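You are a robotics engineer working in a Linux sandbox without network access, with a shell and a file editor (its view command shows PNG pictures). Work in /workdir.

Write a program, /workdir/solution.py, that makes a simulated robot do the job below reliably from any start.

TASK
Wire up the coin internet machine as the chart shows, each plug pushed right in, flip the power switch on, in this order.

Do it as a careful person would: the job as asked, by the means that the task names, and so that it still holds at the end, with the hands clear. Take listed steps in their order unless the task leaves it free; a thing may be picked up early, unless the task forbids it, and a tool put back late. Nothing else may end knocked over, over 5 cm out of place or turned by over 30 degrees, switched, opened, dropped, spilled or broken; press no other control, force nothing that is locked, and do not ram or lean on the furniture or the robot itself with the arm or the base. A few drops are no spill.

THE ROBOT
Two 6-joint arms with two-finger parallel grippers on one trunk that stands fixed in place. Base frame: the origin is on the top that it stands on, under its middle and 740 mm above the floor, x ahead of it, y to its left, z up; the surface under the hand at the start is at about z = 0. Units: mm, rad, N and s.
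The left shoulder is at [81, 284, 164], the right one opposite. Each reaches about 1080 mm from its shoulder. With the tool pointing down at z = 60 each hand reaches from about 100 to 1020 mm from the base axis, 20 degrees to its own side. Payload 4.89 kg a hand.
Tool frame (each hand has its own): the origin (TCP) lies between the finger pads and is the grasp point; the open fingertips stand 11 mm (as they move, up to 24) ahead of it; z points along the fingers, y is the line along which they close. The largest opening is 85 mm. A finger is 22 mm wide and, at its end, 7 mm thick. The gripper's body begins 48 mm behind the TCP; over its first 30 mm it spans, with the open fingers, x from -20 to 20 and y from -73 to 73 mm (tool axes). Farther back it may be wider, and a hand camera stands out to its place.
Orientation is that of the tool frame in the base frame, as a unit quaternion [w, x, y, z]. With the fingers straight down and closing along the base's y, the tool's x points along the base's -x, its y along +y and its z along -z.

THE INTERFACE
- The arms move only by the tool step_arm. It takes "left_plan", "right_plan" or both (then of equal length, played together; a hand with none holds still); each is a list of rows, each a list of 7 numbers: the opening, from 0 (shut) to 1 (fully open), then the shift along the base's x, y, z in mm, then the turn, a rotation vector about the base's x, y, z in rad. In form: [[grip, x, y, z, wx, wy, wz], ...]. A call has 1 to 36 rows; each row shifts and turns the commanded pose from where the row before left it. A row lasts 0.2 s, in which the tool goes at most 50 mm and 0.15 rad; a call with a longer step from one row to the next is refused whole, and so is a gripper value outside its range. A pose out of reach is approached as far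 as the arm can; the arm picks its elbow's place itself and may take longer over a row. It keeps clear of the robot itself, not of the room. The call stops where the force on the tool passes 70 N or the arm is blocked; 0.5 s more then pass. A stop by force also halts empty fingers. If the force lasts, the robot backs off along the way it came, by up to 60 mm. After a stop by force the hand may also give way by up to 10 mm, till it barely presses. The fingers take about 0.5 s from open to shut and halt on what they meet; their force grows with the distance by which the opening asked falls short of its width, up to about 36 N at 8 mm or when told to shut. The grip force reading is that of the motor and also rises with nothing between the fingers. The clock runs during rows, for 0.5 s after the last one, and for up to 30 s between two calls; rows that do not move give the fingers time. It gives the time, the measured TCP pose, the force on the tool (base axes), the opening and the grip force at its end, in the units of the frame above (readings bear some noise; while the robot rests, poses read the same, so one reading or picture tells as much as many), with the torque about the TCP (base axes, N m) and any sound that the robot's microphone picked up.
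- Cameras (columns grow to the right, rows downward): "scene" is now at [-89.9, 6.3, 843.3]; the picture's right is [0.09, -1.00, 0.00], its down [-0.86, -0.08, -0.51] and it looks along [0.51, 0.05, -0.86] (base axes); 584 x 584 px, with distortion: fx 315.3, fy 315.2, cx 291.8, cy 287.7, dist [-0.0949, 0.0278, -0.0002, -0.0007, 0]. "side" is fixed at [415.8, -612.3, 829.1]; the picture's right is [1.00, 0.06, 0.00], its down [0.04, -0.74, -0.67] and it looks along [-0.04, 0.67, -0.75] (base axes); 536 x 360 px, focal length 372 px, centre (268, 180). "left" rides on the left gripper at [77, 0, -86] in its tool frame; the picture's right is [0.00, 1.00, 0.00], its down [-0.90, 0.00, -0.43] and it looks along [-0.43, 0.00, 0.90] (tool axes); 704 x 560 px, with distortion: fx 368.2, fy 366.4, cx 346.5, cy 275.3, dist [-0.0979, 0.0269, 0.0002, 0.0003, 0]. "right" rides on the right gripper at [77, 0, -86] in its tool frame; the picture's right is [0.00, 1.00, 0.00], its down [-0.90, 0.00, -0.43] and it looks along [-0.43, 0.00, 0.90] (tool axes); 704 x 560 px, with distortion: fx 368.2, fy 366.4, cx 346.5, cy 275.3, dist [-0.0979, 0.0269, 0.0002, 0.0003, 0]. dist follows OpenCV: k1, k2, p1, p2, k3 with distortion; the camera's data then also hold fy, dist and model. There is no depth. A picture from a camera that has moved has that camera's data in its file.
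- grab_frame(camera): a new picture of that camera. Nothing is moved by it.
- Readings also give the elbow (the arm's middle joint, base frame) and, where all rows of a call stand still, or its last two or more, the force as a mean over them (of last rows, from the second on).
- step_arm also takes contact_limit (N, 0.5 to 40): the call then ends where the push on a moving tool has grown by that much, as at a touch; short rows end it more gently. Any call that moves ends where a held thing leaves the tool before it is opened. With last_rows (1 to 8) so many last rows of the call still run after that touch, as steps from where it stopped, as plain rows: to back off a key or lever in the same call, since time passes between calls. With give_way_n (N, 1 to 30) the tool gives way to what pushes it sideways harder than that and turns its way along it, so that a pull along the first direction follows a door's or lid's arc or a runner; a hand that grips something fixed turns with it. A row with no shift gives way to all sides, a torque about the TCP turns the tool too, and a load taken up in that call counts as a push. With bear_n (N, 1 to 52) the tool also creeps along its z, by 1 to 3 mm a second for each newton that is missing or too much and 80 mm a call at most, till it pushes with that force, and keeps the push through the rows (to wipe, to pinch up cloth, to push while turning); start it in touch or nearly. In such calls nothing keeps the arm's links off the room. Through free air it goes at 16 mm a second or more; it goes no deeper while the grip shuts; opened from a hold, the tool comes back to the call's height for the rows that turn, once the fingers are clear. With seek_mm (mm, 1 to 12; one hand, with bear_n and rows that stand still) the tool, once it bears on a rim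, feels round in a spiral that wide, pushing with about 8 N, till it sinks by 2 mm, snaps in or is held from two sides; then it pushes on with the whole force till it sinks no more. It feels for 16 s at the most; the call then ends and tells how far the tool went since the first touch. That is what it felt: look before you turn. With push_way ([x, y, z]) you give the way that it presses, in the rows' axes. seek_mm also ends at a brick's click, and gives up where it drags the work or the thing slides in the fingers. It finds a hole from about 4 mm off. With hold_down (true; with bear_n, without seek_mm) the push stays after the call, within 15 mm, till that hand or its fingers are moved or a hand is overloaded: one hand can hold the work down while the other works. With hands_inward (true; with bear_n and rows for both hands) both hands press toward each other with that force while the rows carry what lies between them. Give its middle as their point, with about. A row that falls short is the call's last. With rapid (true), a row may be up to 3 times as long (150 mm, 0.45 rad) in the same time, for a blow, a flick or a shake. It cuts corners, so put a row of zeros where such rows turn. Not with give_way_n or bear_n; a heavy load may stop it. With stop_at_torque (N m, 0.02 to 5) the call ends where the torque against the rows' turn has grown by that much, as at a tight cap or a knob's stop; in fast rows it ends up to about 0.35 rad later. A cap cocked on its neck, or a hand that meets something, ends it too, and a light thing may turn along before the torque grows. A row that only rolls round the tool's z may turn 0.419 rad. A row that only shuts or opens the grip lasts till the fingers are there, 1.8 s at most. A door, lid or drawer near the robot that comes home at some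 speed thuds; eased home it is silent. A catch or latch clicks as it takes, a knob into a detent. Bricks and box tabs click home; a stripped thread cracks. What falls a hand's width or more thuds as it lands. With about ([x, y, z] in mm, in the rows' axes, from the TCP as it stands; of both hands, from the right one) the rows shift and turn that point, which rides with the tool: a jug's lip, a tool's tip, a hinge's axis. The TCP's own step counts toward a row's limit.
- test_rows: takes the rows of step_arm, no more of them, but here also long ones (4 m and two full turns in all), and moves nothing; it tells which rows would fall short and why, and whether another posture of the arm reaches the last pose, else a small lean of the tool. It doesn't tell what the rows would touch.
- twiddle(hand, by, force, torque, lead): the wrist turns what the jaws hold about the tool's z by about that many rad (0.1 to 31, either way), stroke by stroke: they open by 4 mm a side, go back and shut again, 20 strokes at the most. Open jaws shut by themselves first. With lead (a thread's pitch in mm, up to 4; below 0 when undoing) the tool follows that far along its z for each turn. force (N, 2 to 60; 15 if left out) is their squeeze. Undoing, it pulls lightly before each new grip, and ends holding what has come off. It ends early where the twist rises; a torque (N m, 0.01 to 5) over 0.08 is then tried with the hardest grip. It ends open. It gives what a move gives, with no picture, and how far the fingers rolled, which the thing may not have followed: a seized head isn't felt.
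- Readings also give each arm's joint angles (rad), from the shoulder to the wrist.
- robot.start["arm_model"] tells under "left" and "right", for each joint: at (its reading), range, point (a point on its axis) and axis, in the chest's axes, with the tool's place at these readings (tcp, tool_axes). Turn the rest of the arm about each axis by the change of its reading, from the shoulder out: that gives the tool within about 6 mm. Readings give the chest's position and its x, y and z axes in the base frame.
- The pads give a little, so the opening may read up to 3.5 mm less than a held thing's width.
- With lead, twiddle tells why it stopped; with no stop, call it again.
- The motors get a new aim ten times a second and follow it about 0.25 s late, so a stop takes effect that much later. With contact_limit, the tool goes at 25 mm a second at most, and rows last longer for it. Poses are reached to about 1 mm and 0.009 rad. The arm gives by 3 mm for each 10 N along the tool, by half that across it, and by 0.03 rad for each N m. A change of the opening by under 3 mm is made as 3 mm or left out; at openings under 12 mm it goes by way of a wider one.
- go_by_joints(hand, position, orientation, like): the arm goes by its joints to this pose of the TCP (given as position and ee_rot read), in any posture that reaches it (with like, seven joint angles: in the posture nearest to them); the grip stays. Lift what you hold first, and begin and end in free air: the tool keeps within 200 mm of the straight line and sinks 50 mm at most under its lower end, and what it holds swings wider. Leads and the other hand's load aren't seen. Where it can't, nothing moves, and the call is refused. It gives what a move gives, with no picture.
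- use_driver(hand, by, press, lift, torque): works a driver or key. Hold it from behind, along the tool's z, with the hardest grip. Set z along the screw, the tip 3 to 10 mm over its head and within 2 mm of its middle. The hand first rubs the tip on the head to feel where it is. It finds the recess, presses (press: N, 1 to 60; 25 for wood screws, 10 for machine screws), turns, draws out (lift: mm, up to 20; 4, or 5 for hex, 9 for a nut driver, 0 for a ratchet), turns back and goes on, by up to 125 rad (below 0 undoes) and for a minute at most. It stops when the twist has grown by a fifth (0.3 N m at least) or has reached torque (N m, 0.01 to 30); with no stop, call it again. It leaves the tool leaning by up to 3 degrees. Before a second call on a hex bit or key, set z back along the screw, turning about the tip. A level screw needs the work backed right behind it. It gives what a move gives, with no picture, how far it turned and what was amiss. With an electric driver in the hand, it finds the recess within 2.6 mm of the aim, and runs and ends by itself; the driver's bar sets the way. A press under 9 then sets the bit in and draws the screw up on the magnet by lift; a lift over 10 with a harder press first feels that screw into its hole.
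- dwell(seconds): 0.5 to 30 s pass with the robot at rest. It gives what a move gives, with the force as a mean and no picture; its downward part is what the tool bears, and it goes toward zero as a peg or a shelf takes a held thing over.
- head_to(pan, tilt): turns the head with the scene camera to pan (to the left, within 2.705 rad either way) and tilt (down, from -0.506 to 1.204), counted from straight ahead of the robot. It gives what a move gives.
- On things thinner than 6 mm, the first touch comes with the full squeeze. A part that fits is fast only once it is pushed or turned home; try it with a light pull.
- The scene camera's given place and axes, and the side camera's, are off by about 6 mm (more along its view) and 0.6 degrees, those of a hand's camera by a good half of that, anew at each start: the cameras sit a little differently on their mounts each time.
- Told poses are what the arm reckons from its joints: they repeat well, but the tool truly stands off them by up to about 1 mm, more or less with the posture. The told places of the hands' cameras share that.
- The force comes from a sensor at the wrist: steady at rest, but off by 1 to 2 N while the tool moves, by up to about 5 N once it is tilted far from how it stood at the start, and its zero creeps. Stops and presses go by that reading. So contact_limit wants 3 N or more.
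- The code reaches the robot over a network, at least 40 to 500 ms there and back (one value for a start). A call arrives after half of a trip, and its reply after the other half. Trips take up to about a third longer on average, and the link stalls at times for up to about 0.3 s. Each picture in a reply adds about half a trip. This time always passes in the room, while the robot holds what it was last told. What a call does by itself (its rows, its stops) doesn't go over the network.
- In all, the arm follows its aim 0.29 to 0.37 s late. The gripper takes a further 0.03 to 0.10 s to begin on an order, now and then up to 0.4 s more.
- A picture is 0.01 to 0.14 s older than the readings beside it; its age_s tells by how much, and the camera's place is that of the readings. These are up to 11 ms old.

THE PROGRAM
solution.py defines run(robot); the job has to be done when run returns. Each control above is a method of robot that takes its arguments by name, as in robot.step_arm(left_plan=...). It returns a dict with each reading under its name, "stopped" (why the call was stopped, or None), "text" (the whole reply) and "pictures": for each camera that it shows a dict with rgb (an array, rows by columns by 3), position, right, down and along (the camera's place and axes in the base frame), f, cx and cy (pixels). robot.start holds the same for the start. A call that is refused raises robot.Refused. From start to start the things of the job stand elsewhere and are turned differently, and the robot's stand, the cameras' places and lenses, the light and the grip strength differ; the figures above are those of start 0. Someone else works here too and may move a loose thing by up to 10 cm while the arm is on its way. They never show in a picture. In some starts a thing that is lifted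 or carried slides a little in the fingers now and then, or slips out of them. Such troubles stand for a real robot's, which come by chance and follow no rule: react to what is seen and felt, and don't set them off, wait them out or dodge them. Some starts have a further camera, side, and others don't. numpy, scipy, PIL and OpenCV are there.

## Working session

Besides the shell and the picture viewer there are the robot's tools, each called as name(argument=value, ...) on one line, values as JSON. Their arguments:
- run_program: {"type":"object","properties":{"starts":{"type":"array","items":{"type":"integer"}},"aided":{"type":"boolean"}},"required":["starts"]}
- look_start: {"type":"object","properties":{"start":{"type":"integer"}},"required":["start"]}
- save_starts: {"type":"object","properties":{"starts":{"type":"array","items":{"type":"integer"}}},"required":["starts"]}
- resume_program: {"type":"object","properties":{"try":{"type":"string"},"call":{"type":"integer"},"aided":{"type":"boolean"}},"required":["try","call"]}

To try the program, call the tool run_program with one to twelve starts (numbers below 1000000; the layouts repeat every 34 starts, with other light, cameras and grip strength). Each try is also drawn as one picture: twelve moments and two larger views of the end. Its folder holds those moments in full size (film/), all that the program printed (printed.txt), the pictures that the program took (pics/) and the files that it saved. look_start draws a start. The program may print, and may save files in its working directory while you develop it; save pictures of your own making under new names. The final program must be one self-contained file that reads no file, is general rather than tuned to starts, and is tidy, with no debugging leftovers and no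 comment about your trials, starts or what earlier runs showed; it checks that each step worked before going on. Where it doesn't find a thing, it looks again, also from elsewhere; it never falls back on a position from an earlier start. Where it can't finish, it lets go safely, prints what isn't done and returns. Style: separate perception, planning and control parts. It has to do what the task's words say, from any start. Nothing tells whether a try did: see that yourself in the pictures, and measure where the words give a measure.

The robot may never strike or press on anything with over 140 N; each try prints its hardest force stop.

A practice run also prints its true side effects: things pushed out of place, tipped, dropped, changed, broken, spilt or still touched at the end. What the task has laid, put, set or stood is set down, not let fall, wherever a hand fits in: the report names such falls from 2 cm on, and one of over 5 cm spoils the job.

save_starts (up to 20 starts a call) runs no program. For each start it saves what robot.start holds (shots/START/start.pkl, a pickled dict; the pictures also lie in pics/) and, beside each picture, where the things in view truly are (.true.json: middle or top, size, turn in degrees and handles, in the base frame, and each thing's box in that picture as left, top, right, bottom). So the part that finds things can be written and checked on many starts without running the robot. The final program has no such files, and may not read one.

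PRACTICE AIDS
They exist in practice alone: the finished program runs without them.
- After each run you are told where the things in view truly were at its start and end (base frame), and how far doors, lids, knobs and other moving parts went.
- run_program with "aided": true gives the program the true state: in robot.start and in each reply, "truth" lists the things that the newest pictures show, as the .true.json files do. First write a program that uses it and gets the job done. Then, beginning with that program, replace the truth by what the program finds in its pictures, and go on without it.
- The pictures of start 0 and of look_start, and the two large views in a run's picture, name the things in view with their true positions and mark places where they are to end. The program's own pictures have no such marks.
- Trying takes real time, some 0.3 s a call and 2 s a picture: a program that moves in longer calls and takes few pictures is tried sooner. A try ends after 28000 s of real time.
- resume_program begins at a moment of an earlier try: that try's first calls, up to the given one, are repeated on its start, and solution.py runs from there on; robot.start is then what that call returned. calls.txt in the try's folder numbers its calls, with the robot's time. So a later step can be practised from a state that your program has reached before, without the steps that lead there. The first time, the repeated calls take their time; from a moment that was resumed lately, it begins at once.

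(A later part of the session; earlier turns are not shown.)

```bash
cd /workdir; sed -n 830,1210p core.py
```

```text
    def way_on(self, start, seat, colour):
        """The poses of what is held, from the table to the front of its socket or to the spot."""
        if self.grasp.kind == DRAG:
            return [start.shifted(z=9), self.spot.shifted(z=9), self.spot.shifted(z=3)]
        off = start.shifted(z=6)
        out = off.shifted(*-max(seat.local(start.p)[0] + 40, 0) * seat.R[:, 0])
        up = [off, out, out.raised_to(self.height)]
        if self.grasp.kind == SHIFT:
            return [*up, self.spot.raised_to(self.height), self.spot.shifted(z=1)]
        front = seat.ahead(-PIN_LENGTH[colour] - STAND_OFF)
        return [*up, front.ahead(-8).raised_to(self.height), front]


class Surroundings:
    """What lies around a plug: the cases, other plugs, cords on the table and cords in the air."""

    def __init__(self, errand, table, slant_views, loose, seated):
        self.errand, self.view, self.machine = errand, table.view, table.machine
        self.seat = self.machine.seat(errand.socket)
        self.tethered = errand.mate_socket in seated
        views = [table.view, *slant_views]
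        self.plug = locate_plug(views, errand.colour, errand.plug, self.machine)
        self.place = levelled(self.plug)
        self.neighbours = [other for other in loose if other is not errand.plug]
        seats = [self.machine.seat(name) for name in seated]
        self.blocks = [*self.machine.blocks.values(), *(Block(other, -BODY, BODY + (8, 0, 0))
                                                        for other in self.neighbours + seats)]
        flat = {colour: table.cord(colour) for colour in CHART}
        cords = {colour: triangulate(views, colour, points) for colour, points in flat.items()}
        own = cords.pop(errand.colour)
        self.course = [Pose(own[np.linalg.norm(flat[errand.colour] - pose.p, axis=1) < 4].mean(0), pose.R)
                       for pose in table.trace(errand.colour, errand.plug)
                       if (np.linalg.norm(flat[errand.colour] - pose.p, axis=1) < 4).sum() > 3]
        along, across, _ = np.abs(self.place.local(own)).T
        self.own = own[(along > 34) | (across > 15)]
        stiff_ends = [seat.place(grid(np.arange(-60, 10, 2), [0], [0]).reshape(-1, 3)) for seat in seats]
        self.others = np.vstack([*cords.values(), *stiff_ends])
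        own_far = own[cdist(own, [self.plug.p, *(pose.p for pose in self.course[:14])]).min(1) > 28]
        self.clutter = np.vstack([self.others[::2], own_far[::2]])
        self.coming = np.vstack([np.zeros((0, 3)), *(coming_loop(lead, self.machine) for lead in leads_before(errand.colour)
                                                     if not set(CHART[lead]) <= set(seated))])

    @property
    def covered(self):
        """Whether another cord runs over the plug."""
        x, y, z = self.plug.local(self.others).T
        return ((x > -26) & (x < BODY[0] + PIN_LENGTH[self.errand.colour]) & (np.abs(y) < 11) & (z > 1.5)).sum() > 5

    @property
    def propped(self):
        """How far the plug is from lying flat, in degrees and mm beyond the usual."""
        return max(0.0, self.plug.angle(self.place) - 4) + max(0.0, self.plug.p[2] - 10.5)

    def fenced_in(self, spots, depth):
        return fenced_in(self.errand.colour, spots, leads_before(self.errand.colour), self.machine, depth)

    def in_reach_of(self, tool, opening):
        """The cord points that fingers at this pose would meet, as distances from their middle and heights."""
        points = np.vstack([self.others, self.own[np.abs(tool.local(self.own)[:, 1]) > 10]])
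        x, y, _ = np.abs(tool.local(points)).T
        met = (x < FINGER_HALF_WIDTH + 1) & (y < opening / 2 + np.where(points[:, 2] > 12, 9, 7))
        return y[met], points[met, 2]

    def snags(self, grasp):
        """How much cord the fingertips would graze; infinite where some would be caught."""
        across, heights = self.in_reach_of(grasp.tool, grasp.opening)
        touched = (heights > FLAT_CORD) | (grasp.gap < HIGH_GAP)
        caught = touched & ((across < grasp.opening / 2 + 3) | (heights > 12))
        return np.inf if caught.sum() > 3 else int(touched.sum())

    def has_room(self, grasp):
        poses = grasp.way_down()
        above_table = poses[-1].place(hand_points(grasp.opening))[:, 2].min() > grasp.gap - 1
        return above_table and all(clearance(pose, grasp.opening, self.blocks) > 2.5 for pose in poses)

    def carry_height(self, goal, lowest):
        """The height at which the plug passes over what lies on its way to a goal."""
        passed = cdist(self.clutter[:, :2], np.linspace(self.plug.p, goal.p, 20)[:, :2]).min(1) < 30
        return float(np.clip(self.clutter[passed, 2].max(initial=0) + 14, lowest, CARRY_HEIGHT))

    def lets_through(self, grasp, poses):
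        """Whether the hand's way keeps off the cases and, when it drags a cord, off other things."""
        cases = self.machine.blocks.values()
        if not path_is_clear(poses, 16.0, cases, 3) or any(clearance(pose, OPENING, cases) < 1.5 for pose in poses[1:]):
            return False
        passed = [start.towards(end, k / 6) for start, end in zip(poses, poses[1:]) for k in range(1, 7)]
        return grasp.kind != DRAG or all((self.in_reach_of(pose, 6.0)[1] > 10).sum() <= 3 for pose in passed)


def spot_costs(around, spots, bases):
    """What speaks against each of these places for the plug to lie at."""
    errand, machine = around.errand, around.machine
    x, y, _ = machine.pose.local(spots).T
    moves = np.linalg.norm(spots - around.place.p, axis=1)
    astray = np.hypot(x + 70, y - SOCKETS[errand.socket][0])
    cost = moves + 0.4 * astray if errand.aside else 0.3 * moves + astray
    cost += 400 * (moves < 20) + 20 * np.maximum(0, x + 55)
    cost += 200 * ~around.view.shows(spots, machine.blocks.values(), margin=3, border=20)
    cost += 14 * np.maximum(0, 38 - room(spots, np.vstack([around.clutter, around.coming])))
    cost += 300 * around.fenced_in(spots, LOOP_REACH + 35)
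    cost += 5 * np.maximum(0, 100 - errand.apart(y, SOCKETS[errand.mate_socket][0]))
    cost += 2 * np.maximum(0, 335 - cdist(spots[:, :2], bases).min(1))
    if errand.mate is not None:
        cost += 5 * np.maximum(0, 80 - errand.apart(y, machine.pose.local(errand.mate.p)[1]))
    if around.tethered:
        cost += 20 * np.maximum(0, np.linalg.norm(spots - errand.mate.p, axis=1) - CORD_SPAN[errand.colour])
    return cost


def sweep_costs(around, spots):
    """How far the cord would be drawn over other plugs if its plug were laid at each of these places."""
    course = np.array([around.plug.p, *(pose.p for pose in around.course[:16])])[:, :2]
    shares = np.outer(np.linspace(0.2, 1, 5), np.linspace(1, 0, len(course)))[..., None]
    swept = course + shares * (spots[:, None, None, :2] - course[0])
    cost = np.zeros(len(spots))
    for other in around.neighbours:
        before = np.linalg.norm(course - other.p[:2], axis=1).min()
        cost += 12 * np.maximum(0, min(before, 22) - np.linalg.norm(swept - other.p[:2], axis=-1).min((1, 2)))
    return cost


def best_few(costs, places, count=4):
    """The indices of the cheapest places that lie well apart."""
    chosen = []
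    for index in np.argsort(costs):
        if len(chosen) < count and all(np.linalg.norm(places[index] - places[other]) > 25 for other in chosen):
            chosen.append(index)
    return chosen


def free_spots(around, bases):
    """Poses in which the plug can be laid down to be taken again, each with its cost."""
    machine = around.machine
    spots = machine.pose.place(grid(np.arange(-240, -50, 8), np.arange(-260, 261, 8) + SOCKETS[around.errand.socket][0],
                                    [BODY[2]]).reshape(-1, 3))
    costs = spot_costs(around, spots, bases)
    swings = np.zeros(len(spots))
    if around.errand.aside:
        costs += sweep_costs(around, spots)
        pivot = [around.plug, *around.course[:12]][-1].p
        swings = np.clip(np.degrees(np.arctan2((spots - pivot) @ machine.pose.R[:, 1], 110)), -30, 30)
    return [(lying(*spots[k, :2], machine.pose.heading + swings[k]), costs[k]) for k in best_few(costs, spots)]


def pulls(around, site, bases):
    """Poses to draw a place on the cord to, so that the plug trails to a free spot, each with its cost."""
    chord = site.p - around.place.p
    length = np.linalg.norm(chord)
    ways = np.array([reach / length * turn("z", angle) @ chord
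                     for reach in (40, 70, 100, 130) for angle in (0, 25, -25, 50, -50, 80, -80)])
    spots = np.tile(around.place.p, (len(ways), 1))
    for share in np.linspace(0.1, 1, 10):
        trail = spots - (site.p + share * ways)
        spots = site.p + share * ways + length * trail / np.linalg.norm(trail, axis=1, keepdims=True)
    ends = site.p + ways
    headings = np.array([bearing(way) for way in spots - ends])
    costs = spot_costs(around, spots, bases) + 0.8 * np.abs(wrapped(headings - around.machine.pose.heading))
    costs += 6 * np.maximum(0, 230 - cdist(ends[:, :2], bases).min(1)) + 6 * np.maximum(0, 160 - ends[:, 0])
    if around.tethered:
        span = np.linalg.norm(ends - around.errand.mate.p, axis=1) + length
        costs += 10 * np.maximum(0, span - CORD_SPAN[around.errand.colour] - 70)
    return [(lying(*ends[k, :2], site.heading + headings[k] - bearing(-chord)), costs[k]) for k in best_few(costs, ends)]


def grasp_options(around):
    """Ways to take hold of the plug or of its cord, each with its cost."""
    widths = ((OPENING, 0.0), (22.0, 0.6))
    gaps = ((LOW_GAP, 0.0), (HIGH_GAP, 0.8))
    fenced = 16 * (not around.errand.aside and around.fenced_in(around.place.p, LOOP_REACH + 10))
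    for (gap, a), (opening, b) in itertools.product(() if around.covered else gaps, widths):
        for lean, slide in itertools.product(() if around.errand.aside else (15, 10, 20, 5, 0, 27), (-2, -7)):
            yield (Grasp(DIRECT, around.place, lean, slide, gap, opening),
                   fenced + a + b + abs(lean - 15) / 10 + abs(slide + 2) / 8 + 0.8 * around.propped)
        for lean, slide, flipped in itertools.product((0, -15, 15, -30, 30, -42, 42), (0, -8, 8, -15, 15), (False, True)):
            yield (Grasp(SHIFT, around.place, lean, slide + lean / 8, gap, opening, flipped),
                   fenced + 5 + a + b + abs(lean) / 20 + abs(slide) / 8 + 3 * flipped)
    for site in (levelled(pose) for pose in around.course[1::2] if pose.p[2] < 22):
        for lean, flipped in itertools.product((0, -15, 15, -30, 30), (False, True)):
            yield (Grasp(DRAG, site, lean, 0, TOUCHING, 22.0, flipped),
                   9 + abs(lean) / 20 + site.distance(around.place) / 25 + 3 * flipped)


def plans(around, tries, bases):
    """The plans with nothing in their way, the most promising first, each with the hand's poses."""
    goals, options = {around.place: free_spots(around, bases)}, []
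    for grasp, cost in grasp_options(around):
        snags = around.snags(grasp)
        if np.isinf(snags):
            continue
        if grasp.site not in goals:
            goals[grasp.site] = pulls(around, grasp.site, bases)
        cost += 4.5 * tries[grasp.kind] + (4 + snags / 3 if snags > 2 else 0)
        if grasp.kind == DIRECT:
            options.append((cost, grasp, goals[grasp.site][0][0]))
        else:
            options += [(cost + 2 * tries["moves"] + extra / 80, grasp, spot) for spot, extra in goals[grasp.site]]
    has_room, tried = functools.cache(around.has_room), set()
    for cost, grasp, spot in sorted(options, key=lambda option: option[0]):
        posture = (grasp.kind, grasp.site, grasp.lean, grasp.flipped, spot)
        if posture in tried or not has_room(grasp):
            continue
        direct = grasp.kind == DIRECT
        plan = Plan(grasp, spot, around.carry_height(*((around.seat.ahead(-30), 42) if direct else (spot, 14))), cost)
        held = around.plug if direct else grasp.site
        way = plan.way_on(held, around.seat, around.errand.colour) + [around.seat] * direct
        onward = [pose @ held.inverse() @ grasp.tool for pose in way]
        if around.lets_through(grasp, [grasp.tool, *onward]):
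            tried.add(posture)
            yield plan, grasp.way_down() + onward + [onward[-1].shifted(*8 * around.seat.R[:, 0])] * direct


# ======================================================================================
# Control
# ======================================================================================

class Arm:
    """One hand with its camera."""

    def __init__(self, robot, side, readings):
        self.robot, self.side, self.readings = robot, side, readings
        self.opening = OPENING
        self.correction = np.zeros(6)
        self.machine = None
        self.way_back = None
        self.mount = self.pose.inverse() @ View.pose_of(robot.start["pictures"][side])
        self.base = np.array(robot.start["arm_model"][side]["point"][0], float)

    @property
    def pose(self):
        w, *xyz = self.readings[self.side + "_ee_rot"]
        return Pose(self.readings[self.side + "_position"], Rotation.from_quat([*xyz, w]).as_matrix())

    @property
    def force(self):
        return np.array(self.readings[self.side + "_contact_force"], float)

    @property
    def width(self):
        return float(self.readings[self.side + "_gripper_width"])

    @property
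    def holds_plug(self):
        return self.opening == 0 and 12.5 < self.width < 17.8

    def look(self):
        picture = self.robot.grab_frame(camera=self.side)["pictures"][self.side]
        return View(picture, self.correction, self.mount, self.width)

    def play(self, steps, **options):
        """Runs shifts and turns with the present opening; tells whether they ran to their end."""
        for first in range(0, len(steps), 36):
            rows = [[self.opening / FULL_OPENING, *map(float, step)] for step in steps[first:first + 36]]
            self.readings.update(self.robot.step_arm(**{self.side + "_plan": rows}, **options))
            if self.readings["stopped"]:
                return False
        return True

    def steps_through(self, poses, stride, swing=0.14):
        steps = []
        for start, end in zip([self.pose, *poses], poses):
            whole = np.r_[end.p - start.p, Rotation.from_matrix(end.R @ start.R.T).as_rotvec()]
            count = int(max(np.linalg.norm(whole[:3]) / stride, np.linalg.norm(whole[3:]) / swing)) + 1
            steps += [whole / count] * count
        return steps

    def reaches(self, poses):
        rows = [[self.opening / FULL_OPENING, *map(float, step)] for step in self.steps_through(poses, 4000, 2.0)]
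        try:
            return "every row is in reach" in self.robot.test_rows(**{self.side + "_plan": rows})["text"]
        except self.robot.Refused:
            return False

    def follow(self, poses, stride=45.0, touch=None):
        """Goes through the poses; with touch, slowly and only until something resists by that force."""
        options = {} if touch is None else {"contact_limit": touch}
        ran = self.play([*self.steps_through(poses, stride), np.zeros(6)], **options)
        return ran and self.pose.distance(poses[-1]) < 4 and self.pose.angle(poses[-1]) < 3

    def go(self, poses, stride=45.0, touch=None):
        if not self.follow(poses, stride, touch):
            raise Setback(f"the {self.side} arm stopped short")

    def route_to(self, goal, blocks, onward=()):
        for route in routes(self.side, self.pose, goal):
            if path_is_clear([self.pose, *route], OPENING, blocks, 18) and self.reaches([*route, *onward]):
                return route
        return None

    def travel(self, goals, blocks):
        """Goes through free air to the first of the goals that it can reach."""
        for goal in goals:
            route = self.route_to(goal, blocks) if clearance(goal, OPENING, blocks) > 8 else None
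            if route:
                return self.go(route)
        raise Setback(f"the {self.side} arm finds no way")

    def settle_at(self, goal):
        self.go([goal], stride=10)
        if self.pose.distance(goal) > 0.6:
            self.go([goal], stride=10)

    def nudge(self, shift):
        """A small shift of the aim, then a rest so that the force reads steadily."""
        return self.play([np.r_[shift, 0, 0, 0], *[np.zeros(6)] * 2])

    def grip(self, opening):
        self.opening = opening
        self.play([np.zeros(6)] * 2)

    def shut(self, openings):
        """Shuts by way of these openings, unless the fingers meet something on the way; tells which."""
        for opening in openings:
            self.grip(opening)
            if self.width > opening + 1.6:
                return False
        self.grip(min(openings[-1], 13.0))
        self.grip(0.0)
        return True


class Insertion:
    """Pushes a held plug into a socket, feeling for the hole where the pin meets the face."""

    OFFSETS = ((0, 0), (0, 1.3), (0, -1.3), (1.2, 0), (-1.2, 0), (0, 2.6), (0, -2.6))
    HOME_FORCE, MOST_FORCE = 27.0, 55.0

    def __init__(self, arm, hold, seat, colour):
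        self.arm, self.hold, self.seat = arm, hold, seat
        self.pin = PIN_LENGTH[colour]
        self.rest = arm.force
        self.snapped = self.from_outside = False

    @property
    def depth(self):
        """How far the pin is past the face."""
        return self.pin + self.seat.local((self.arm.pose @ self.hold.inverse()).p)[0]

    @property
    def load(self):
        """The force on the plug in the socket's axes."""
        return (self.arm.force - self.rest) @ self.seat.R

    def advance(self, distance):
        """A step inward that also yields to the hole's walls."""
        sideways = np.clip(0.1 * self.load[1:], -0.6, 0.6) if self.depth > 1.5 else np.zeros(2)
        self.arm.nudge(self.seat.R @ np.r_[distance, sideways])
        self.snapped |= "snap" in self.arm.readings["text"]

    def unload(self):
        for _ in range(3):
            if self.load[0] < -3:
                self.advance(0.85 * ARM_GIVE * self.load[0])

    def push(self):
        """Pushes until the plug is home or stands fast outside; tells which."""
        trail, home = [], False
        while len(trail) < 30 and self.arm.holds_plug and self.depth < self.pin + 4:
            depth, force = self.depth, -self.load[0]
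            stalled = any(force > earlier + 12 and depth < reached + 0.8 for reached, earlier in trail)
            blunt = self.from_outside and not any(earlier > 2.5 and reached < depth - 1 for reached, earlier in trail)
            home = stalled and force > self.HOME_FORCE and (self.snapped or depth > self.pin - 1.5)
            if home or (stalled and not self.snapped and (depth < 4.5 or blunt)) or force > self.MOST_FORCE:
                break
            trail.append((depth, force))
            self.advance(2.0)
        self.unload()
        return home or self.snapped

    def run(self):
        self.from_outside = True
        for across, up in self.OFFSETS:
            self.arm.settle_at(self.seat.ahead(-self.pin - 3, across, up) @ self.hold)
            self.rest = self.arm.force
            self.advance(4.0)
            if self.push():
                return True
            if not self.arm.holds_plug:
                break
            slipped = self.depth > 4.5
            self.arm.nudge(-(self.depth + 3) * self.seat.R[:, 0])
```

```bash
cd /workdir; sed -n 1210,1582p core.py
```

```text
            self.arm.nudge(-(self.depth + 3) * self.seat.R[:, 0])
            if slipped:
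                break
        return False


class Job:
    def __init__(self, robot):
        self.robot = robot
        readings = dict(robot.start)
        self.arms = {side: Arm(robot, side, readings) for side in SIDES}
        self.machine = None
        self.loose = {colour: [] for colour in CHART}
        self.seated = {}
        self.switched_on = False

    @property
    def blocks(self):
        return list(self.machine.blocks.values()) if self.machine else []

    def use(self, side):
        """Gives one arm the table, with the other out of its way."""
        for arm in self.arms.values():
            if arm.side != side and arm.pose.distance(parking(arm.side)) > 20:
                arm.travel([parking(arm.side)], self.blocks)
        return self.arms[side]

    # ---- looking ---------------------------------------------------------------------

    def survey_machine(self):
        """Finds the timer from high up, then looks at it once more from right in front."""
        for side, x, y in (("left", 400, 200), ("right", 400, -200), ("left", 460, 60), ("left", 360, 360)):
            arm = self.arms[side]
            other = self.arms["left" if side == "right" else "right"]
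            other.follow([parking(other.side)])
            if arm.follow([Pose((x, y, 370), pointing_down(-12))]):
                self.machine = find_machine(arm.look())
            if self.machine:
                arm = self.use("left")
                timer = self.machine.pose.place((-40, SOCKETS["timer POWER"][0], 350))
                arm.travel([Pose(timer, pointing_down(-12))], self.blocks)
                self.machine = find_machine(arm.look()) or self.machine
                return
        raise Setback("the machine is not in sight")

    def calibrate_arm(self, side):
        arm, views = self.use(side), []
        for attempt in range(3):
            try:
                for lookout in socket_lookouts(side, self.machine, attempt):
                    arm.travel([lookout, lookout.shifted(20, -40 * SIDES[side], 20)], self.blocks)
                    views.append(arm.look())
                arm.correction, arm.machine = calibrate(views, self.machine)
                self.machine = arm.machine
                return
            except Setback:
                continue
        raise Setback("the sockets are not in sight")

    def look_down(self, side, spot, height):
        """Looks at the table around a spot and brings the list of loose plugs up to date."""
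        arm = self.use(side)
        arm.travel(lookouts(side, spot, height), self.blocks)
        table = TableMap(arm.look(), arm.machine)
        for colour, known in self.loose.items():
            seats = [arm.machine.seat(name) for name in CHART[colour] if name in self.seated]
            if len(seats) == 2:
                known.clear()
                continue
            taken = [table.view.on_level(table.view.project(seat.p), BODY[2])[0] for seat in seats]
            found = [plug for plug in table.plugs(colour) if all(np.linalg.norm(plug.p - p) > 15 for p in taken)]
            unseen = [plug for plug in known if not table.view.shows(plug.p, self.blocks, margin=14, border=25)
                      and all(plug.distance(other) > 30 for other in found)]
            known[:] = (found + unseen)[:2 - len(seats)]
        return table

    def search(self, colour):
        """Looks over the table from one place after another until a lead's loose plugs are known."""
        for spot in itertools.product((330, 430, 230), (260, -260, 0)):
            if len(self.loose[colour]) < len(self.open_sockets(colour)):
                self.look_down(side_for(spot), spot, 320)

    def look_aslant(self, arm):
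        """Views of the same place from the left and from the right, which tell how high things are."""
        above, views = arm.pose, []
        for s in (1, -1):
            places = [above.shifted(x, s * y) for x, y in ((-70, 140), (0, 140), (-110, 50), (50, 90))]
            with contextlib.suppress(Setback):
                arm.travel(places, self.blocks)
                views.append(arm.look())
        if not views:
            raise Setback("there is no second view of the plug")
        return views

    def pick_errand(self, colour, tries):
        """The next thing to do for a lead, as the surroundings of its plug and the hand that has looked."""
        self.search(colour)
        errand = next_errand(colour, self.loose, self.seated, self.machine, tries)
        for _ in range(3):
            spot = errand.plug.p + ((0, 0, 0), (-25, 20, 0), (15, -25, 0))[tries["looks"] % 3]
            side = side_for(spot + self.machine.seat(errand.socket).p)
            if tries["reach"] % 2:
                side = next(other for other in SIDES if other != side)
            ahead = np.clip(-80 - self.machine.pose.local(spot)[0], 0, 110)
            table = self.look_down(side, spot + (ahead, 0, 0), 265)
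            errand = next_errand(colour, self.loose, self.seated, self.machine, tries)
            if np.linalg.norm(errand.plug.p - spot) < 60:
                break
        arm = self.arms[side]
        return Surroundings(errand, table, self.look_aslant(arm), sum(self.loose.values(), []), self.seated), arm

    # ---- one plug --------------------------------------------------------------------

    def open_sockets(self, colour):
        return [name for name in CHART[colour] if name not in self.seated]

    def choose_plan(self, arm, around, tries):
        """The best plan that the arm can see through, with the route to its start."""
        errand, bases = around.errand, [each.base[:2] for each in self.arms.values()]
        for plan, (hover, *onward) in itertools.islice(plans(around, tries, bases), 60):
            if errand.aside and plan.cost > 22:
                break
            route = arm.route_to(hover, self.blocks, onward)
            if route:
                return plan, route
        tries.update([errand.socket, "looks"] + ["reach"] * (not errand.aside))
        raise Setback(f"no grasp reaches the {errand.colour} plug")

    def close_on(self, arm, grasp, openings):
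        """Lowers the fingers around a plug or its cord, by feel, and shuts them."""
        _, near, tool = grasp.way_down()
        arm.go([near], stride=25, touch=6)
        if not arm.follow([tool], stride=4, touch=5):
            if arm.pose.distance(tool) > 4.5:
                raise Setback("the fingers meet something beside the plug")
            arm.follow([arm.pose.ahead(z=-1)])
        if not arm.shut(openings):
            raise Setback("something else is between the fingers")

    def take_plug(self, arm, grasp, around):
        """Takes a plug from the table; gives the pose of what is held."""
        colour = around.errand.colour
        plug, match = fit_plug([arm.look()], colour, around.plug, arm.machine, ON_TABLE)
        if match < 0.5 or plug.distance(around.plug) > 6 or plug.angle(around.plug) > 15:
            raise Setback(f"the {colour} plug is not where it was")
        self.close_on(arm, replace(grasp, site=levelled(plug)), (19.5, 16.0))
        if not arm.holds_plug:
            raise Setback(f"the fingers do not close on the {colour} plug")
        if grasp.kind == SHIFT:
            return levelled(plug)
        view = arm.look()
        centred = plug.shifted(*-view.tool.local(plug.p)[1] * view.tool.R[:, 1])
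        held, match = fit_plug([view], colour, centred, arm.machine, IN_HAND, True)
        if match < 0.4:
            raise Setback(f"the {colour} plug is not between the fingers")
        return arm.pose @ view.tool.inverse() @ held

    def take_cord(self, arm, grasp, around):
        """Takes a plug's cord from the table; gives the pose of what is held."""
        view, colour = arm.look(), around.errand.colour
        stretch = [pose.p for pose in around.course if levelled(pose).distance(grasp.site) < 15]
        near = np.array(stretch)[:, None] + grid(*[(-3, 0, 3)] * 2, [0]).reshape(-1, 3)
        if view.sample(view.colour(colour), near).max(1).mean() < 0.35:
            raise Setback(f"the {colour} cord is not where it was")
        self.close_on(arm, grasp, (13.0,))
        return grasp.site

    def carry(self, arm, plan, hold, way):
        kind = plan.grasp.kind
        arm.way_back = [*(pose @ hold for pose in way[2::-1]), arm.pose] if kind != DRAG else None
        arrived = arm.follow([pose @ hold for pose in way], stride=20, touch=9)
        if kind != DRAG and not arm.holds_plug:
            raise Setback("the plug has left the fingers")
        set_down = kind != DIRECT and arm.pose.distance(way[-1] @ hold) < 8
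        if not arrived and not set_down:
            raise Setback("the lead is held back")
        arm.way_back = [plan.spot.raised_to(CARRY_HEIGHT) @ hold, plan.spot.shifted(z=1) @ hold]

    def release(self, arm):
        """Opens the fingers and draws them off upward."""
        arm.grip(23.0)
        away = arm.pose.ahead(z=-22)
        clear = away.ahead(z=-15).raised_to(HOVER_HEIGHT)
        if not arm.follow([away, clear], stride=20, touch=12):
            arm.follow([clear.shifted(*-15 * self.machine.pose.R[:, 0])], stride=20, touch=20)
        arm.opening, arm.way_back = OPENING, None

    def plug_in(self, arm, hold, colour, socket):
        seat = arm.machine.seat(socket)
        view = arm.look()
        expected = view.tool @ hold.inverse()
        held, match = fit_plug([view], colour, expected, arm.machine, IN_HAND, True)
        if match < 0.4 or abs(expected.local(held.p)[0]) > 2.8:
            raise Setback(f"the {colour} plug has slid in the fingers")
        hole = find_hole(view, arm.machine.socket(socket), SOCKETS[socket][1], 5, upper_part=True)
        if hole is not None:
            seat = seat.ahead(y=seat.local(hole)[1] - expected.local(held.p)[1])
        home = Insertion(arm, hold, seat, colour).run()
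        if home or not arm.holds_plug:
            self.release(arm)
            home = home or self.push_again(socket, colour, 5.0)
        if not home:
            raise Setback(f"the {colour} plug does not go into {socket}")
        self.seated[socket] = colour

    def let_go(self, arm):
        """Lays down what the hand may hold, and lifts the hand."""
        if arm.opening == 0 and arm.width > 3 and arm.way_back:
            *way, down = arm.way_back
            if arm.pose.p[2] > down.p[2] + 12:
                arm.follow([arm.pose.shifted(*-8 * self.machine.pose.R[:, 0]).raised_to(way[0].p[2]), *way], 20, 9)
            arm.follow([arm.pose.shifted(z=down.p[2] + 0.5 - arm.pose.p[2])], stride=3, touch=4)
        if arm.pose.p[2] < HOVER_HEIGHT - 5 or arm.opening == 0:
            self.release(arm)

    def attempt(self, colour, tries):
        """One errand for a lead: a plug goes into its socket, or else to a better place."""
        around, arm = self.pick_errand(colour, tries)
        plan, route = self.choose_plan(arm, around, tries)
        errand, grasp = around.errand, plan.grasp
        tries[errand.socket] += errand.aside
        try:
            arm.opening = grasp.opening
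            arm.go(route)
            held = (self.take_cord if grasp.kind == DRAG else self.take_plug)(arm, grasp, around)
            hold = held.inverse() @ arm.pose
            self.carry(arm, plan, hold, plan.way_on(held, around.seat, errand.colour))
            self.loose[errand.colour].remove(errand.plug)
            self.loose[errand.colour].append(plan.spot @ grasp.site.inverse() @ around.place)
            if grasp.kind == DIRECT:
                self.plug_in(arm, hold, colour, errand.socket)
                self.loose[colour].pop()
            else:
                self.release(arm)
        except Setback:
            tries.update([grasp.kind, "looks"])
            self.let_go(arm)
            raise
        for key in (DIRECT, SHIFT, DRAG, "reach"):
            del tries[key]
        tries["moves"] = 0 if grasp.kind == DIRECT or errand.aside else tries["moves"] + 1

    def wire(self, colour):
        if not self.open_sockets(colour):
            return
        middle = coming_loop(colour, self.machine).mean(0)
        self.look_down(side_for(middle), middle, 320)
        tries = Counter()
        for _ in range(24):
            try:
                self.attempt(colour, tries)
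            except Setback as setback:
                print(f"Trying again: {setback}.")
            if not self.open_sockets(colour):
                return
        raise Setback(f"the {colour} lead could not be plugged in")

    # ---- the check of all plugs ------------------------------------------------------

    def measure_gaps(self):
        """Looks down on the sockets, two at a time; gives how far each plug stands out beyond the others."""
        names = sorted(self.seated, key=lambda name: SOCKETS[name][0])
        gaps = {}
        for side, half in (("right", names[:4]), ("left", names[4:])):
            arm = self.use(side)
            for pair in (half[:2], half[2:]):
                middle = np.mean([arm.machine.seat(name).p for name in pair], axis=0)
                for shift in (-45, -75):
                    if all(gaps.get(name) is not None for name in pair):
                        break
                    arm.travel(lookouts(side, middle + (shift, 0, 0), 205), self.blocks)
                    view = arm.look()
                    for name in pair:
                        if gaps.get(name) is None:
                            gaps[name] = seat_gap(view, self.seated[name], arm.machine.seat(name), arm.machine)
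            usual = np.clip(np.median([gaps[name] for name in half if gaps[name] is not None] or [0]), -3, 1.5)
            gaps.update({name: gaps[name] - usual for name in half if gaps[name] is not None})
        return gaps

    def push_again(self, socket, colour, gap):
        """Takes hold of a plug that stands out of its socket and pushes it home; tells whether it is."""
        arm = self.use(side_for(self.machine.seat(socket).p))
        seat = arm.machine.seat(socket)
        for lean in (15, 10, 5):
            grasp = Grasp(DIRECT, seat.ahead(-gap), lean, -4, LOW_GAP, OPENING)
            hold = grasp.site.inverse() @ grasp.tool
            hover, *down = grasp.way_down()
            route = arm.route_to(hover, self.blocks, [*down, seat.ahead(8) @ hold])
            if route and clearance(seat @ hold, OPENING, self.blocks) > 1.5:
                arm.go(route)
                taken = arm.follow(down, stride=5, touch=5) and arm.shut((19.5, 16.0)) and arm.holds_plug
                home = taken and Insertion(arm, hold, seat, colour).push()
                self.release(arm)
                return home
        return False

    def all_seated(self):
        """Checks every plug; one that stands out is pushed again, one that has come out counts as loose."""
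        doubtful = {socket: gap for socket, gap in self.measure_gaps().items() if gap is None or gap > 1.8}
        for socket, gap in doubtful.items():
            if not self.push_again(socket, self.seated[socket], gap or 0.0):
                del self.seated[socket]
        return len(self.seated) == 2 * len(CHART)

    # ---- the switch ------------------------------------------------------------------

    def read_switch(self, arm):
        spot = arm.machine.pose.place(SWITCH_PIVOT)
        for back, tilt in ((40, 5), (10, -10), (70, 15)):
            arm.travel([Pose(spot + (-back, 0, 120), pointing_down(tilt))], self.blocks)
            state = switch_is_on(arm.look(), arm.machine)
            if state is not None:
                return state
        raise Setback("the switch is not in sight")

    def flip_switch(self):
        arm = self.use("left")
        for extra in (0.0, 2.0, 4.0):
            if self.read_switch(arm):
                self.switched_on = True
                return
            machine = arm.machine
            axes = machine.pose.R @ pointing_down(10)
            way = -machine.pose.R[:, 1]
            start = Pose(machine.knob(False) - 24 * way - (0, 0, 9), axes).ahead(z=-FINGERTIP)
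            travel = np.linalg.norm(machine.knob(True) - machine.knob(False)) + 24 - KNOB_RADIUS - 14.5 + extra
            arm.opening = 0.0
            arm.go([start.shifted(z=35)])
            arm.go([start], stride=5, touch=8)
            rest, clicked = arm.force, False
            for _ in range(20):
                gone, force = (arm.pose.p - start.p) @ way, (rest - arm.force) @ way
                if gone > travel - 1 or force > (12 if clicked and gone > travel - 5 else 50):
                    break
                arm.nudge(3.5 * way)
                clicked |= "click" in arm.readings["text"]
            arm.follow([start, start.shifted(z=45)], stride=15)
            arm.opening = OPENING
        self.switched_on = self.read_switch(arm)

    # ---- the whole job ---------------------------------------------------------------

    def run(self):
        self.survey_machine()
        for side in ("right", "left"):
            self.calibrate_arm(side)
        for _ in range(4):
            for colour in CHART:
                self.wire(colour)
            if self.all_seated():
                return self.flip_switch()
        raise Setback("not every plug stays right in")

    def finish(self):
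        """Takes both hands clear and says what is left undone."""
        for arm in self.arms.values():
            try:
                self.let_go(arm)
                arm.travel([parking(arm.side), station(arm.side)], self.blocks)
            except (Setback, self.robot.Refused):
                print(f"The {arm.side} arm stays where it is.")
        undone = [f"{colour} plug into {name}" for colour in CHART for name in self.open_sockets(colour)]
        undone += [] if self.switched_on else ["power switch on"]
        print("Not done: " + ", ".join(undone) if undone else "The machine is wired up and switched on.")


def run(robot):
    job = Job(robot)
    try:
        job.run()
    except (Setback, robot.Refused) as reason:
        print(f"Stopping: {reason}.")
    job.finish()
```

```bash
cd /workdir; cat t_grey.py; echo ------; cat devwrap.py; echo ------; cat shim.py; echo -----; cat sv.py; echo ----; cat ev.sh lg.sh; ls runs
```

```text
from dv import *
def ridges(image):
    """Thin bright lines of any direction."""
    best=np.zeros_like(image)
    x,y=np.moveaxis(grid(*[np.arange(-7,8)]*2),-1,0)
    for a in np.radians(np.arange(0,180,15)):
        u,v=x*np.cos(a)+y*np.sin(a),y*np.cos(a)-x*np.sin(a)
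        sides=[]
        core_=np.exp(-(u/3.5)**2/2-(v/.6)**2/2); 
        mid=cv2.filter2D(image,-1,np.float32(core_/core_.sum()))
        for s in(1,-1):
            k=np.exp(-(u/3.5)**2/2-((v-3*s)/.8)**2/2); sides.append(cv2.filter2D(image,-1,np.float32(k/k.sum())))
        best=np.maximum(best,mid-np.maximum(*sides))
    return best
if __name__=='__main__':
    ims=[]
    for run,n in(('014_start0',38),('014_start14',33),('010_start4',22),('010_start12',27),('010_start21',27),('010_start28',22),('010_start25',20),('010_start9',33)):
        v=load(run,n); t=TableMap(v,v.machine); y0=v.machine.pose.p[1]+290
        sl=(slice(int((220-90)/2),int((430-90)/2)),slice(int((y0-130+660)/2),int((y0+130+660)/2)))
        px=v.project(t.points[sl]).astype(np.float32); rgb=cv2.remap(bgr(v),px[...,0],px[...,1],cv2.INTER_LINEAR)
        g=lambda a:cv2.cvtColor(np.uint8(np.clip(a[sl]*255,0,255)),cv2.COLOR_GRAY2BGR)
        r=ridges(t.images['grey'])
        ims.append(cv2.resize(np.hstack([rgb,g(t.leads['grey']),g(r*1.5)])[::-1,::-1],None,fx=2,fy=2,interpolation=cv2.INTER_NEAREST))
    montage(ims,2,'tmp/a.png')
------
"""development only: runs core with logging"""
import core, pickle, time, traceback, numpy as np, cv2, builtins
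from core import *
np.set_printoptions(precision=1,suppress=True,linewidth=250)
S=dict(t=0,n=0,call=0,truth=None,ins=[],f=None,events=[])
def log(*a): print('%6.1f c%-3d'%(S['t'],S['call']),*a,file=S['f'],flush=True)
def tplugs(col):
    return [(np.array(x['centre'])+turn('z',x['yaw']+90)[:,0]*(10-PIN_LENGTH[col])/2,x['yaw']+90,x['tilt'],x['foot_top_z']) for x in (S['truth'] or []) if x['name']==col+' plug']
def terr(col,p):
    t=tplugs(col)
    if not t: return ''
    b=min(t,key=lambda x:np.linalg.norm(x[0]-p.p)); return 'TRUE d%s h%.0f tilt%s z%s'%(p.local(b[0]),(b[1]-p.heading+180)%360-180,b[2],b[3])
class Proxy:
    def __init__(s,r): s.r=r; s.start=r.start; s.Refused=r.Refused
    def __getattr__(s,name):
        f=getattr(s.r,name)
        def call(**kw):
            S['call']+=1
            try: o=f(**kw)
            except s.Refused as e: log('REFUSED',name,e); raise
            S['t']=o.get('time_s',S['t'])
            if o.get('truth') is not None: S['truth']=o['truth']
            if name=='test_rows' and 'every row' not in o['text']: log('   test:',list(kw)[0][:5],o['text'][:170].replace('\n',' '))
            if name=='step_arm':
                ex=[l for l in o['text'].split('\n') if l and not l.startswith(("time_s","stops so far","left_",'right_','chest','head','left j','right j'))]
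                if ex: log('   step:',list(kw)[0][:5],' | '.join(ex)[:220])
            return o
        return call
def wrap(owner,name,after=None,before=None):
    if not hasattr(owner,name): return
    f=getattr(owner,name)
    def g(*a,**k):
        if before: before(*a,**k)
        r=f(*a,**k)
        if after: after(r,*a,**k)
        return r
    setattr(owner,name,g)
def saved(v,arm):
    S['n']+=1; v.number=S['n']; p=dict(v.picture); p['rgb']=cv2.imencode('.png',np.asarray(p['rgb']))[1]
    pickle.dump(dict(pic=p,corr=arm.correction,mount=(arm.mount.p,arm.mount.R),w=arm.width,machine=arm.machine and (arm.machine.pose.p,arm.machine.pose.R),truth=S['truth']),open('v%03d.pkl'%S['n'],'wb'))
    log('view',S['n'],arm.side,arm.pose.p,'w',arm.width,'tool-told',v.tool.p-arm.pose.p)
def install():
    wrap(Arm,'look',saved)
    wrap(core,'fit_sockets',lambda r,*a: log('  fit sockets',r[1].pose.p,r[2]))
    wrap(core,'find_machine',lambda r,*a: log('rough machine',r and r.pose.p))
    wrap(core,'calibrate',lambda r,*a: log('calib',r[0][:3],np.degrees(r[0][3:])*10,r[1].pose.p,'%.2f'%r[1].pose.heading))
    wrap(Job,'look_down',lambda r,j,*a: log('  loose',' ; '.join('%s %s %.0f'%(c[:4],p.p[:2].round(),p.heading) for c,l in j.loose.items() for p in l)))
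    def pre(j,arm,a,tries):
        e=a.errand; P=lambda p: p and (p.p,p.R)
        pickle.dump(dict(n=S['n'],main=a.view.number,colour=e.colour,plug=P(e.plug),socket=e.socket,mate=P(e.mate),aside=e.aside,loose=[P(p) for p in a.neighbours],seated=dict(j.seated),tries=dict(tries)),open('s%03d.pkl'%a.view.number,'wb'))
        log('  around v%d'%a.view.number,e.colour,e.socket,'z %.1f pitch %.0f'%(a.plug.p[2],np.degrees(np.arcsin(a.plug.R[2,0]))),'COVERED' if a.covered else '','course',len(a.course),terr(e.colour,a.plug))
    def cg(r,j,arm,a,*_):
        p=r[0]; g=p.grasp; e=a.errand
        log('GRASP v%d'%a.view.number,e.colour,e.plug.p[:2].round(),'%.0f'%e.plug.heading,'->',e.socket,'ASIDE' if e.aside else '',arm.side,g.kind,'l%g s%.0f g%g o%g'%(g.lean,g.slide,g.gap,g.opening),'flip' if g.flipped else '','cost %.1f h%.0f'%(p.cost,p.height),'site %s'%a.place.local(g.site.p)[:2].round() if g.kind==DRAG else '','spot %s %.0f'%(p.spot.p[:2].round(),p.spot.heading) if g.kind!=DIRECT else '')
        if g.kind!=DIRECT: S['events'].append(('aside-' if e.aside else '')+('drag-' if g.kind==DRAG else 'shift-')+e.colour[:4])
    wrap(Job,'choose_plan',cg,pre)
    def played(r,arm,*a,**k):
        if not r: log('   stop at',arm.side,arm.pose.p,'h%.0f'%arm.pose.heading,'F',arm.force,k)
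    wrap(Arm,'play',played)
    wrap(Arm,'grip',lambda r,arm,o: log('    grip',o,'w',arm.width,'F',arm.force))
    def fit(r,view,col,plug,m,free,held=False):
        if held: log('  held fit',col,'d',plug.local(r[0].p),'q%.2f'%r[1],terr(col,r[0]))
    wrap(core,'fit_plug',fit)
    [wrap(Job,n,lambda h,j,arm,g,e: log('  took w',arm.width,'in tool',arm.pose.local(h.p),'F',arm.force,'z',arm.pose.p[2])) for n in('take_plug','take_cord')]
    def hole(r,v,sock,kind,reach,upper_part=False):
        if upper_part: log('  hole',r if r is None else sock.local(r))
    wrap(core,'find_hole',hole)
    def adv(r,i,d):
        p=i.seat.local((i.arm.pose@i.hold.inverse()).p); log('    push %4.1f'%d,'short %.1f depth %.1f'%(i.pin-i.depth,i.depth),'yz',p[1:],'F',i.load,'SNAP' if 'snap' in i.arm.readings['text'] else '')
        if 'snap' in i.arm.readings['text']: S['ins'].append('%s/%.0fN/%s'%(S['tries'],S['peak'],'%.1f,%.1f'%tuple(p[1:])))
        S['peak']=max(S.get('peak',0),-i.load[0])
    wrap(Insertion,'advance',adv)
    wrap(Insertion,'run',None,lambda i:S.update(tries=0))
    def pushed(r,i):
        log('  pushed',r,'snap',i.snapped)
        if not(r and i.snapped): S['events'].append('blocked' if not r else 'nosnap')
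    wrap(Insertion,'push',pushed,lambda *a:S.update(tries=S.get('tries',0)+1,peak=0))
    wrap(core,'seat_gap',lambda r,v,c,seat,m: log('gap',c,seat.p[1].round(),r and round(r,1)))
    wrap(Job,'push_again',None,lambda j,s,c,g: S['events'].append('repush '+s))
    def nudge(r,a,d):
        if a.width<3: log('    nudge',a.pose.p,a.force)
    wrap(Arm,'nudge',nudge)
    wrap(core,'switch_is_on',lambda r,*a: log('switch',r))
    def pr(*a):
        log('PRINT',*a); S['events'].append(' '.join(map(str,a)).replace('Trying again: ',''))
    core.print=pr
def run(robot):
    S['f']=open('log.txt','w'); S['truth']=robot.start.get('truth'); install(); t=time.time()
    try: core.run(Proxy(robot))
    except Exception: log(traceback.format_exc()); S['events'].append(traceback.format_exc()[-400:])
    log('SUMMARY',S['events'],S['ins'])
    print('t=%.0f real=%.0f'%(S['t'],time.time()-t),' | '.join(S['events'])[-600:])
------
import sys; sys.path.insert(0,'/workdir')
from devwrap import run
-----
"""offline: rebuild Surroundings and draw it.  python sv.py RUN:n,n ..."""
from dv import *
import sys,time
from collections import Counter
BASES=[np.array([60,420.]),np.array([60,-420.])]
def around(run,n):
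    d=pickle.load(open(f'{rd(run)}/s{n:03d}.pkl','rb')); P=lambda p:p and Pose(*p)
    v=load(run,n); t=TableMap(v,v.machine); e=Errand(d['colour'],P(d['plug']),d['socket'],P(d['mate']),d['aside'])
    a=Surroundings(e,t,[load(run,k) for k in range(n+1,d['n']+1)],[P(p) for p in d['loose']],d['seated']); a.tries=Counter(d['tries']); a.table=t
    return a
def draw(a,k=.8,show=True):
    c=np.array([300,a.plug.p[1],3.]); X=np.arange(150,-170,-k); Y=np.arange(230,-230,-k)
    px=a.view.project(grid(X,Y,[0])[:,:,0]+c).astype(np.float32); im=cv2.remap(bgr(a.view),px[...,0],px[...,1],cv2.INTER_CUBIC)
    f=lambda p:(int((230-(p[1]-c[1]))/k),int((150-(p[0]-c[0]))/k))
    if show:
        lut=cv2.applyColorMap(np.arange(256,dtype=np.uint8)[None],cv2.COLORMAP_JET)[0]
        for p in np.vstack([a.others,a.own])[::2]:
            cv2.circle(im,f(p),1,(0,0,0) if p[2]<=FLAT_CORD else tuple(map(int,lut[int(np.clip(p[2]*6,0,255))])),-1)
    for p in a.course[1::2]: cv2.circle(im,f(p.p),3,(255,255,255),1)
    cv2.polylines(im,[np.array([f(p) for p in a.plug.place([(-14,-8,0),(14,-8,0),(26,0,0),(14,8,0),(-14,8,0)])])],True,(255,0,255),1)
    for i,(p,poses) in enumerate(itertools.islice(plans(a,a.tries,BASES),1)):
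        g=p.grasp
        for s in(1,-1): cv2.polylines(im,[np.array([f(q) for q in g.tool.place([(x,s*y,24) for x,y in((-11,g.opening/2),(11,g.opening/2),(11,g.opening/2+7),(-11,g.opening/2+7))])])],True,(0,0,0),1)
        cv2.arrowedLine(im,f(p.spot.place((-14,0,0))),f(p.spot.place((14,0,0))),(255,0,255),2)
        cv2.putText(im,'%s l%d g%g c%.1f h%.0f%s'%({DIRECT:'DIRECT',SHIFT:'SHIFT',DRAG:'DRAG'}[g.kind],g.lean,g.gap,p.cost,p.height,' aside'*a.errand.aside),(90,18),0,.55,(255,0,255),2)
    return im
if __name__=='__main__':
    ims=[];lab=[]; show='-n' not in sys.argv
    for r,ns in (x.split(':') for x in sys.argv[1:] if x!='-n'):
        for n in ns.split(','): ims.append(draw(around(r,int(n)),show=show)); lab.append(r.split('start')[1]+':'+n)
    montage(ims,2 if len(ims) in(2,4) else min(3,len(ims)),'/workdir/tmp/a.png',labels=lab)
----
#!/bin/bash
# compact event list of a run
/workdir/lg.sh $1 300 | grep "GRASP\|PRINT\|around\|Error\|limit at\|stop at" | sed -e 's/^ *[0-9.]* c//' -e 's/GRASP //; s/PRINT Trying again:/  !!/; s/  */ /g; s/{.contact_limit.: /lim /' | cut -c1-${2:-150}
#!/bin/bash
grep -v "  push \|  grip \|  view \|[0-9] view \|nudge\|test:\|fit sockets\|  hole\|loose" /workdir/runs/$1/log.txt | grep -v "step: [a-z_]* stops so far: [0-9]*, the hardest at [0-9]* N$" | sed -e 's/ tool-told.*//' -e 's/stopped in row \([0-9]*\) (.* hand): the force on the tool changed by as much.*/touch row \1/' -e 's/plug to socket/DIRECT/; s/plug to free spot/SHIFT/; s/cord to free spot/DRAG/; s/stops so far[^|]*| //' | cut -c1-${2:-190}
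003_start0
004_start0
005_start8
006_start1
007_start0
007_start10
007_start19
007_start27
007_start3
007_start9
008_start0
009_start12
009_start14
009_start2
009_start25
009_start27
009_start4
009_start7
009_start9
010_start0
010_start10
010_start12
010_start14
010_start2
010_start21
010_start25
010_start27
010_start28
010_start4
010_start7
010_start9
011_start38
012_start24
013_start0
014_start0
014_start14
```

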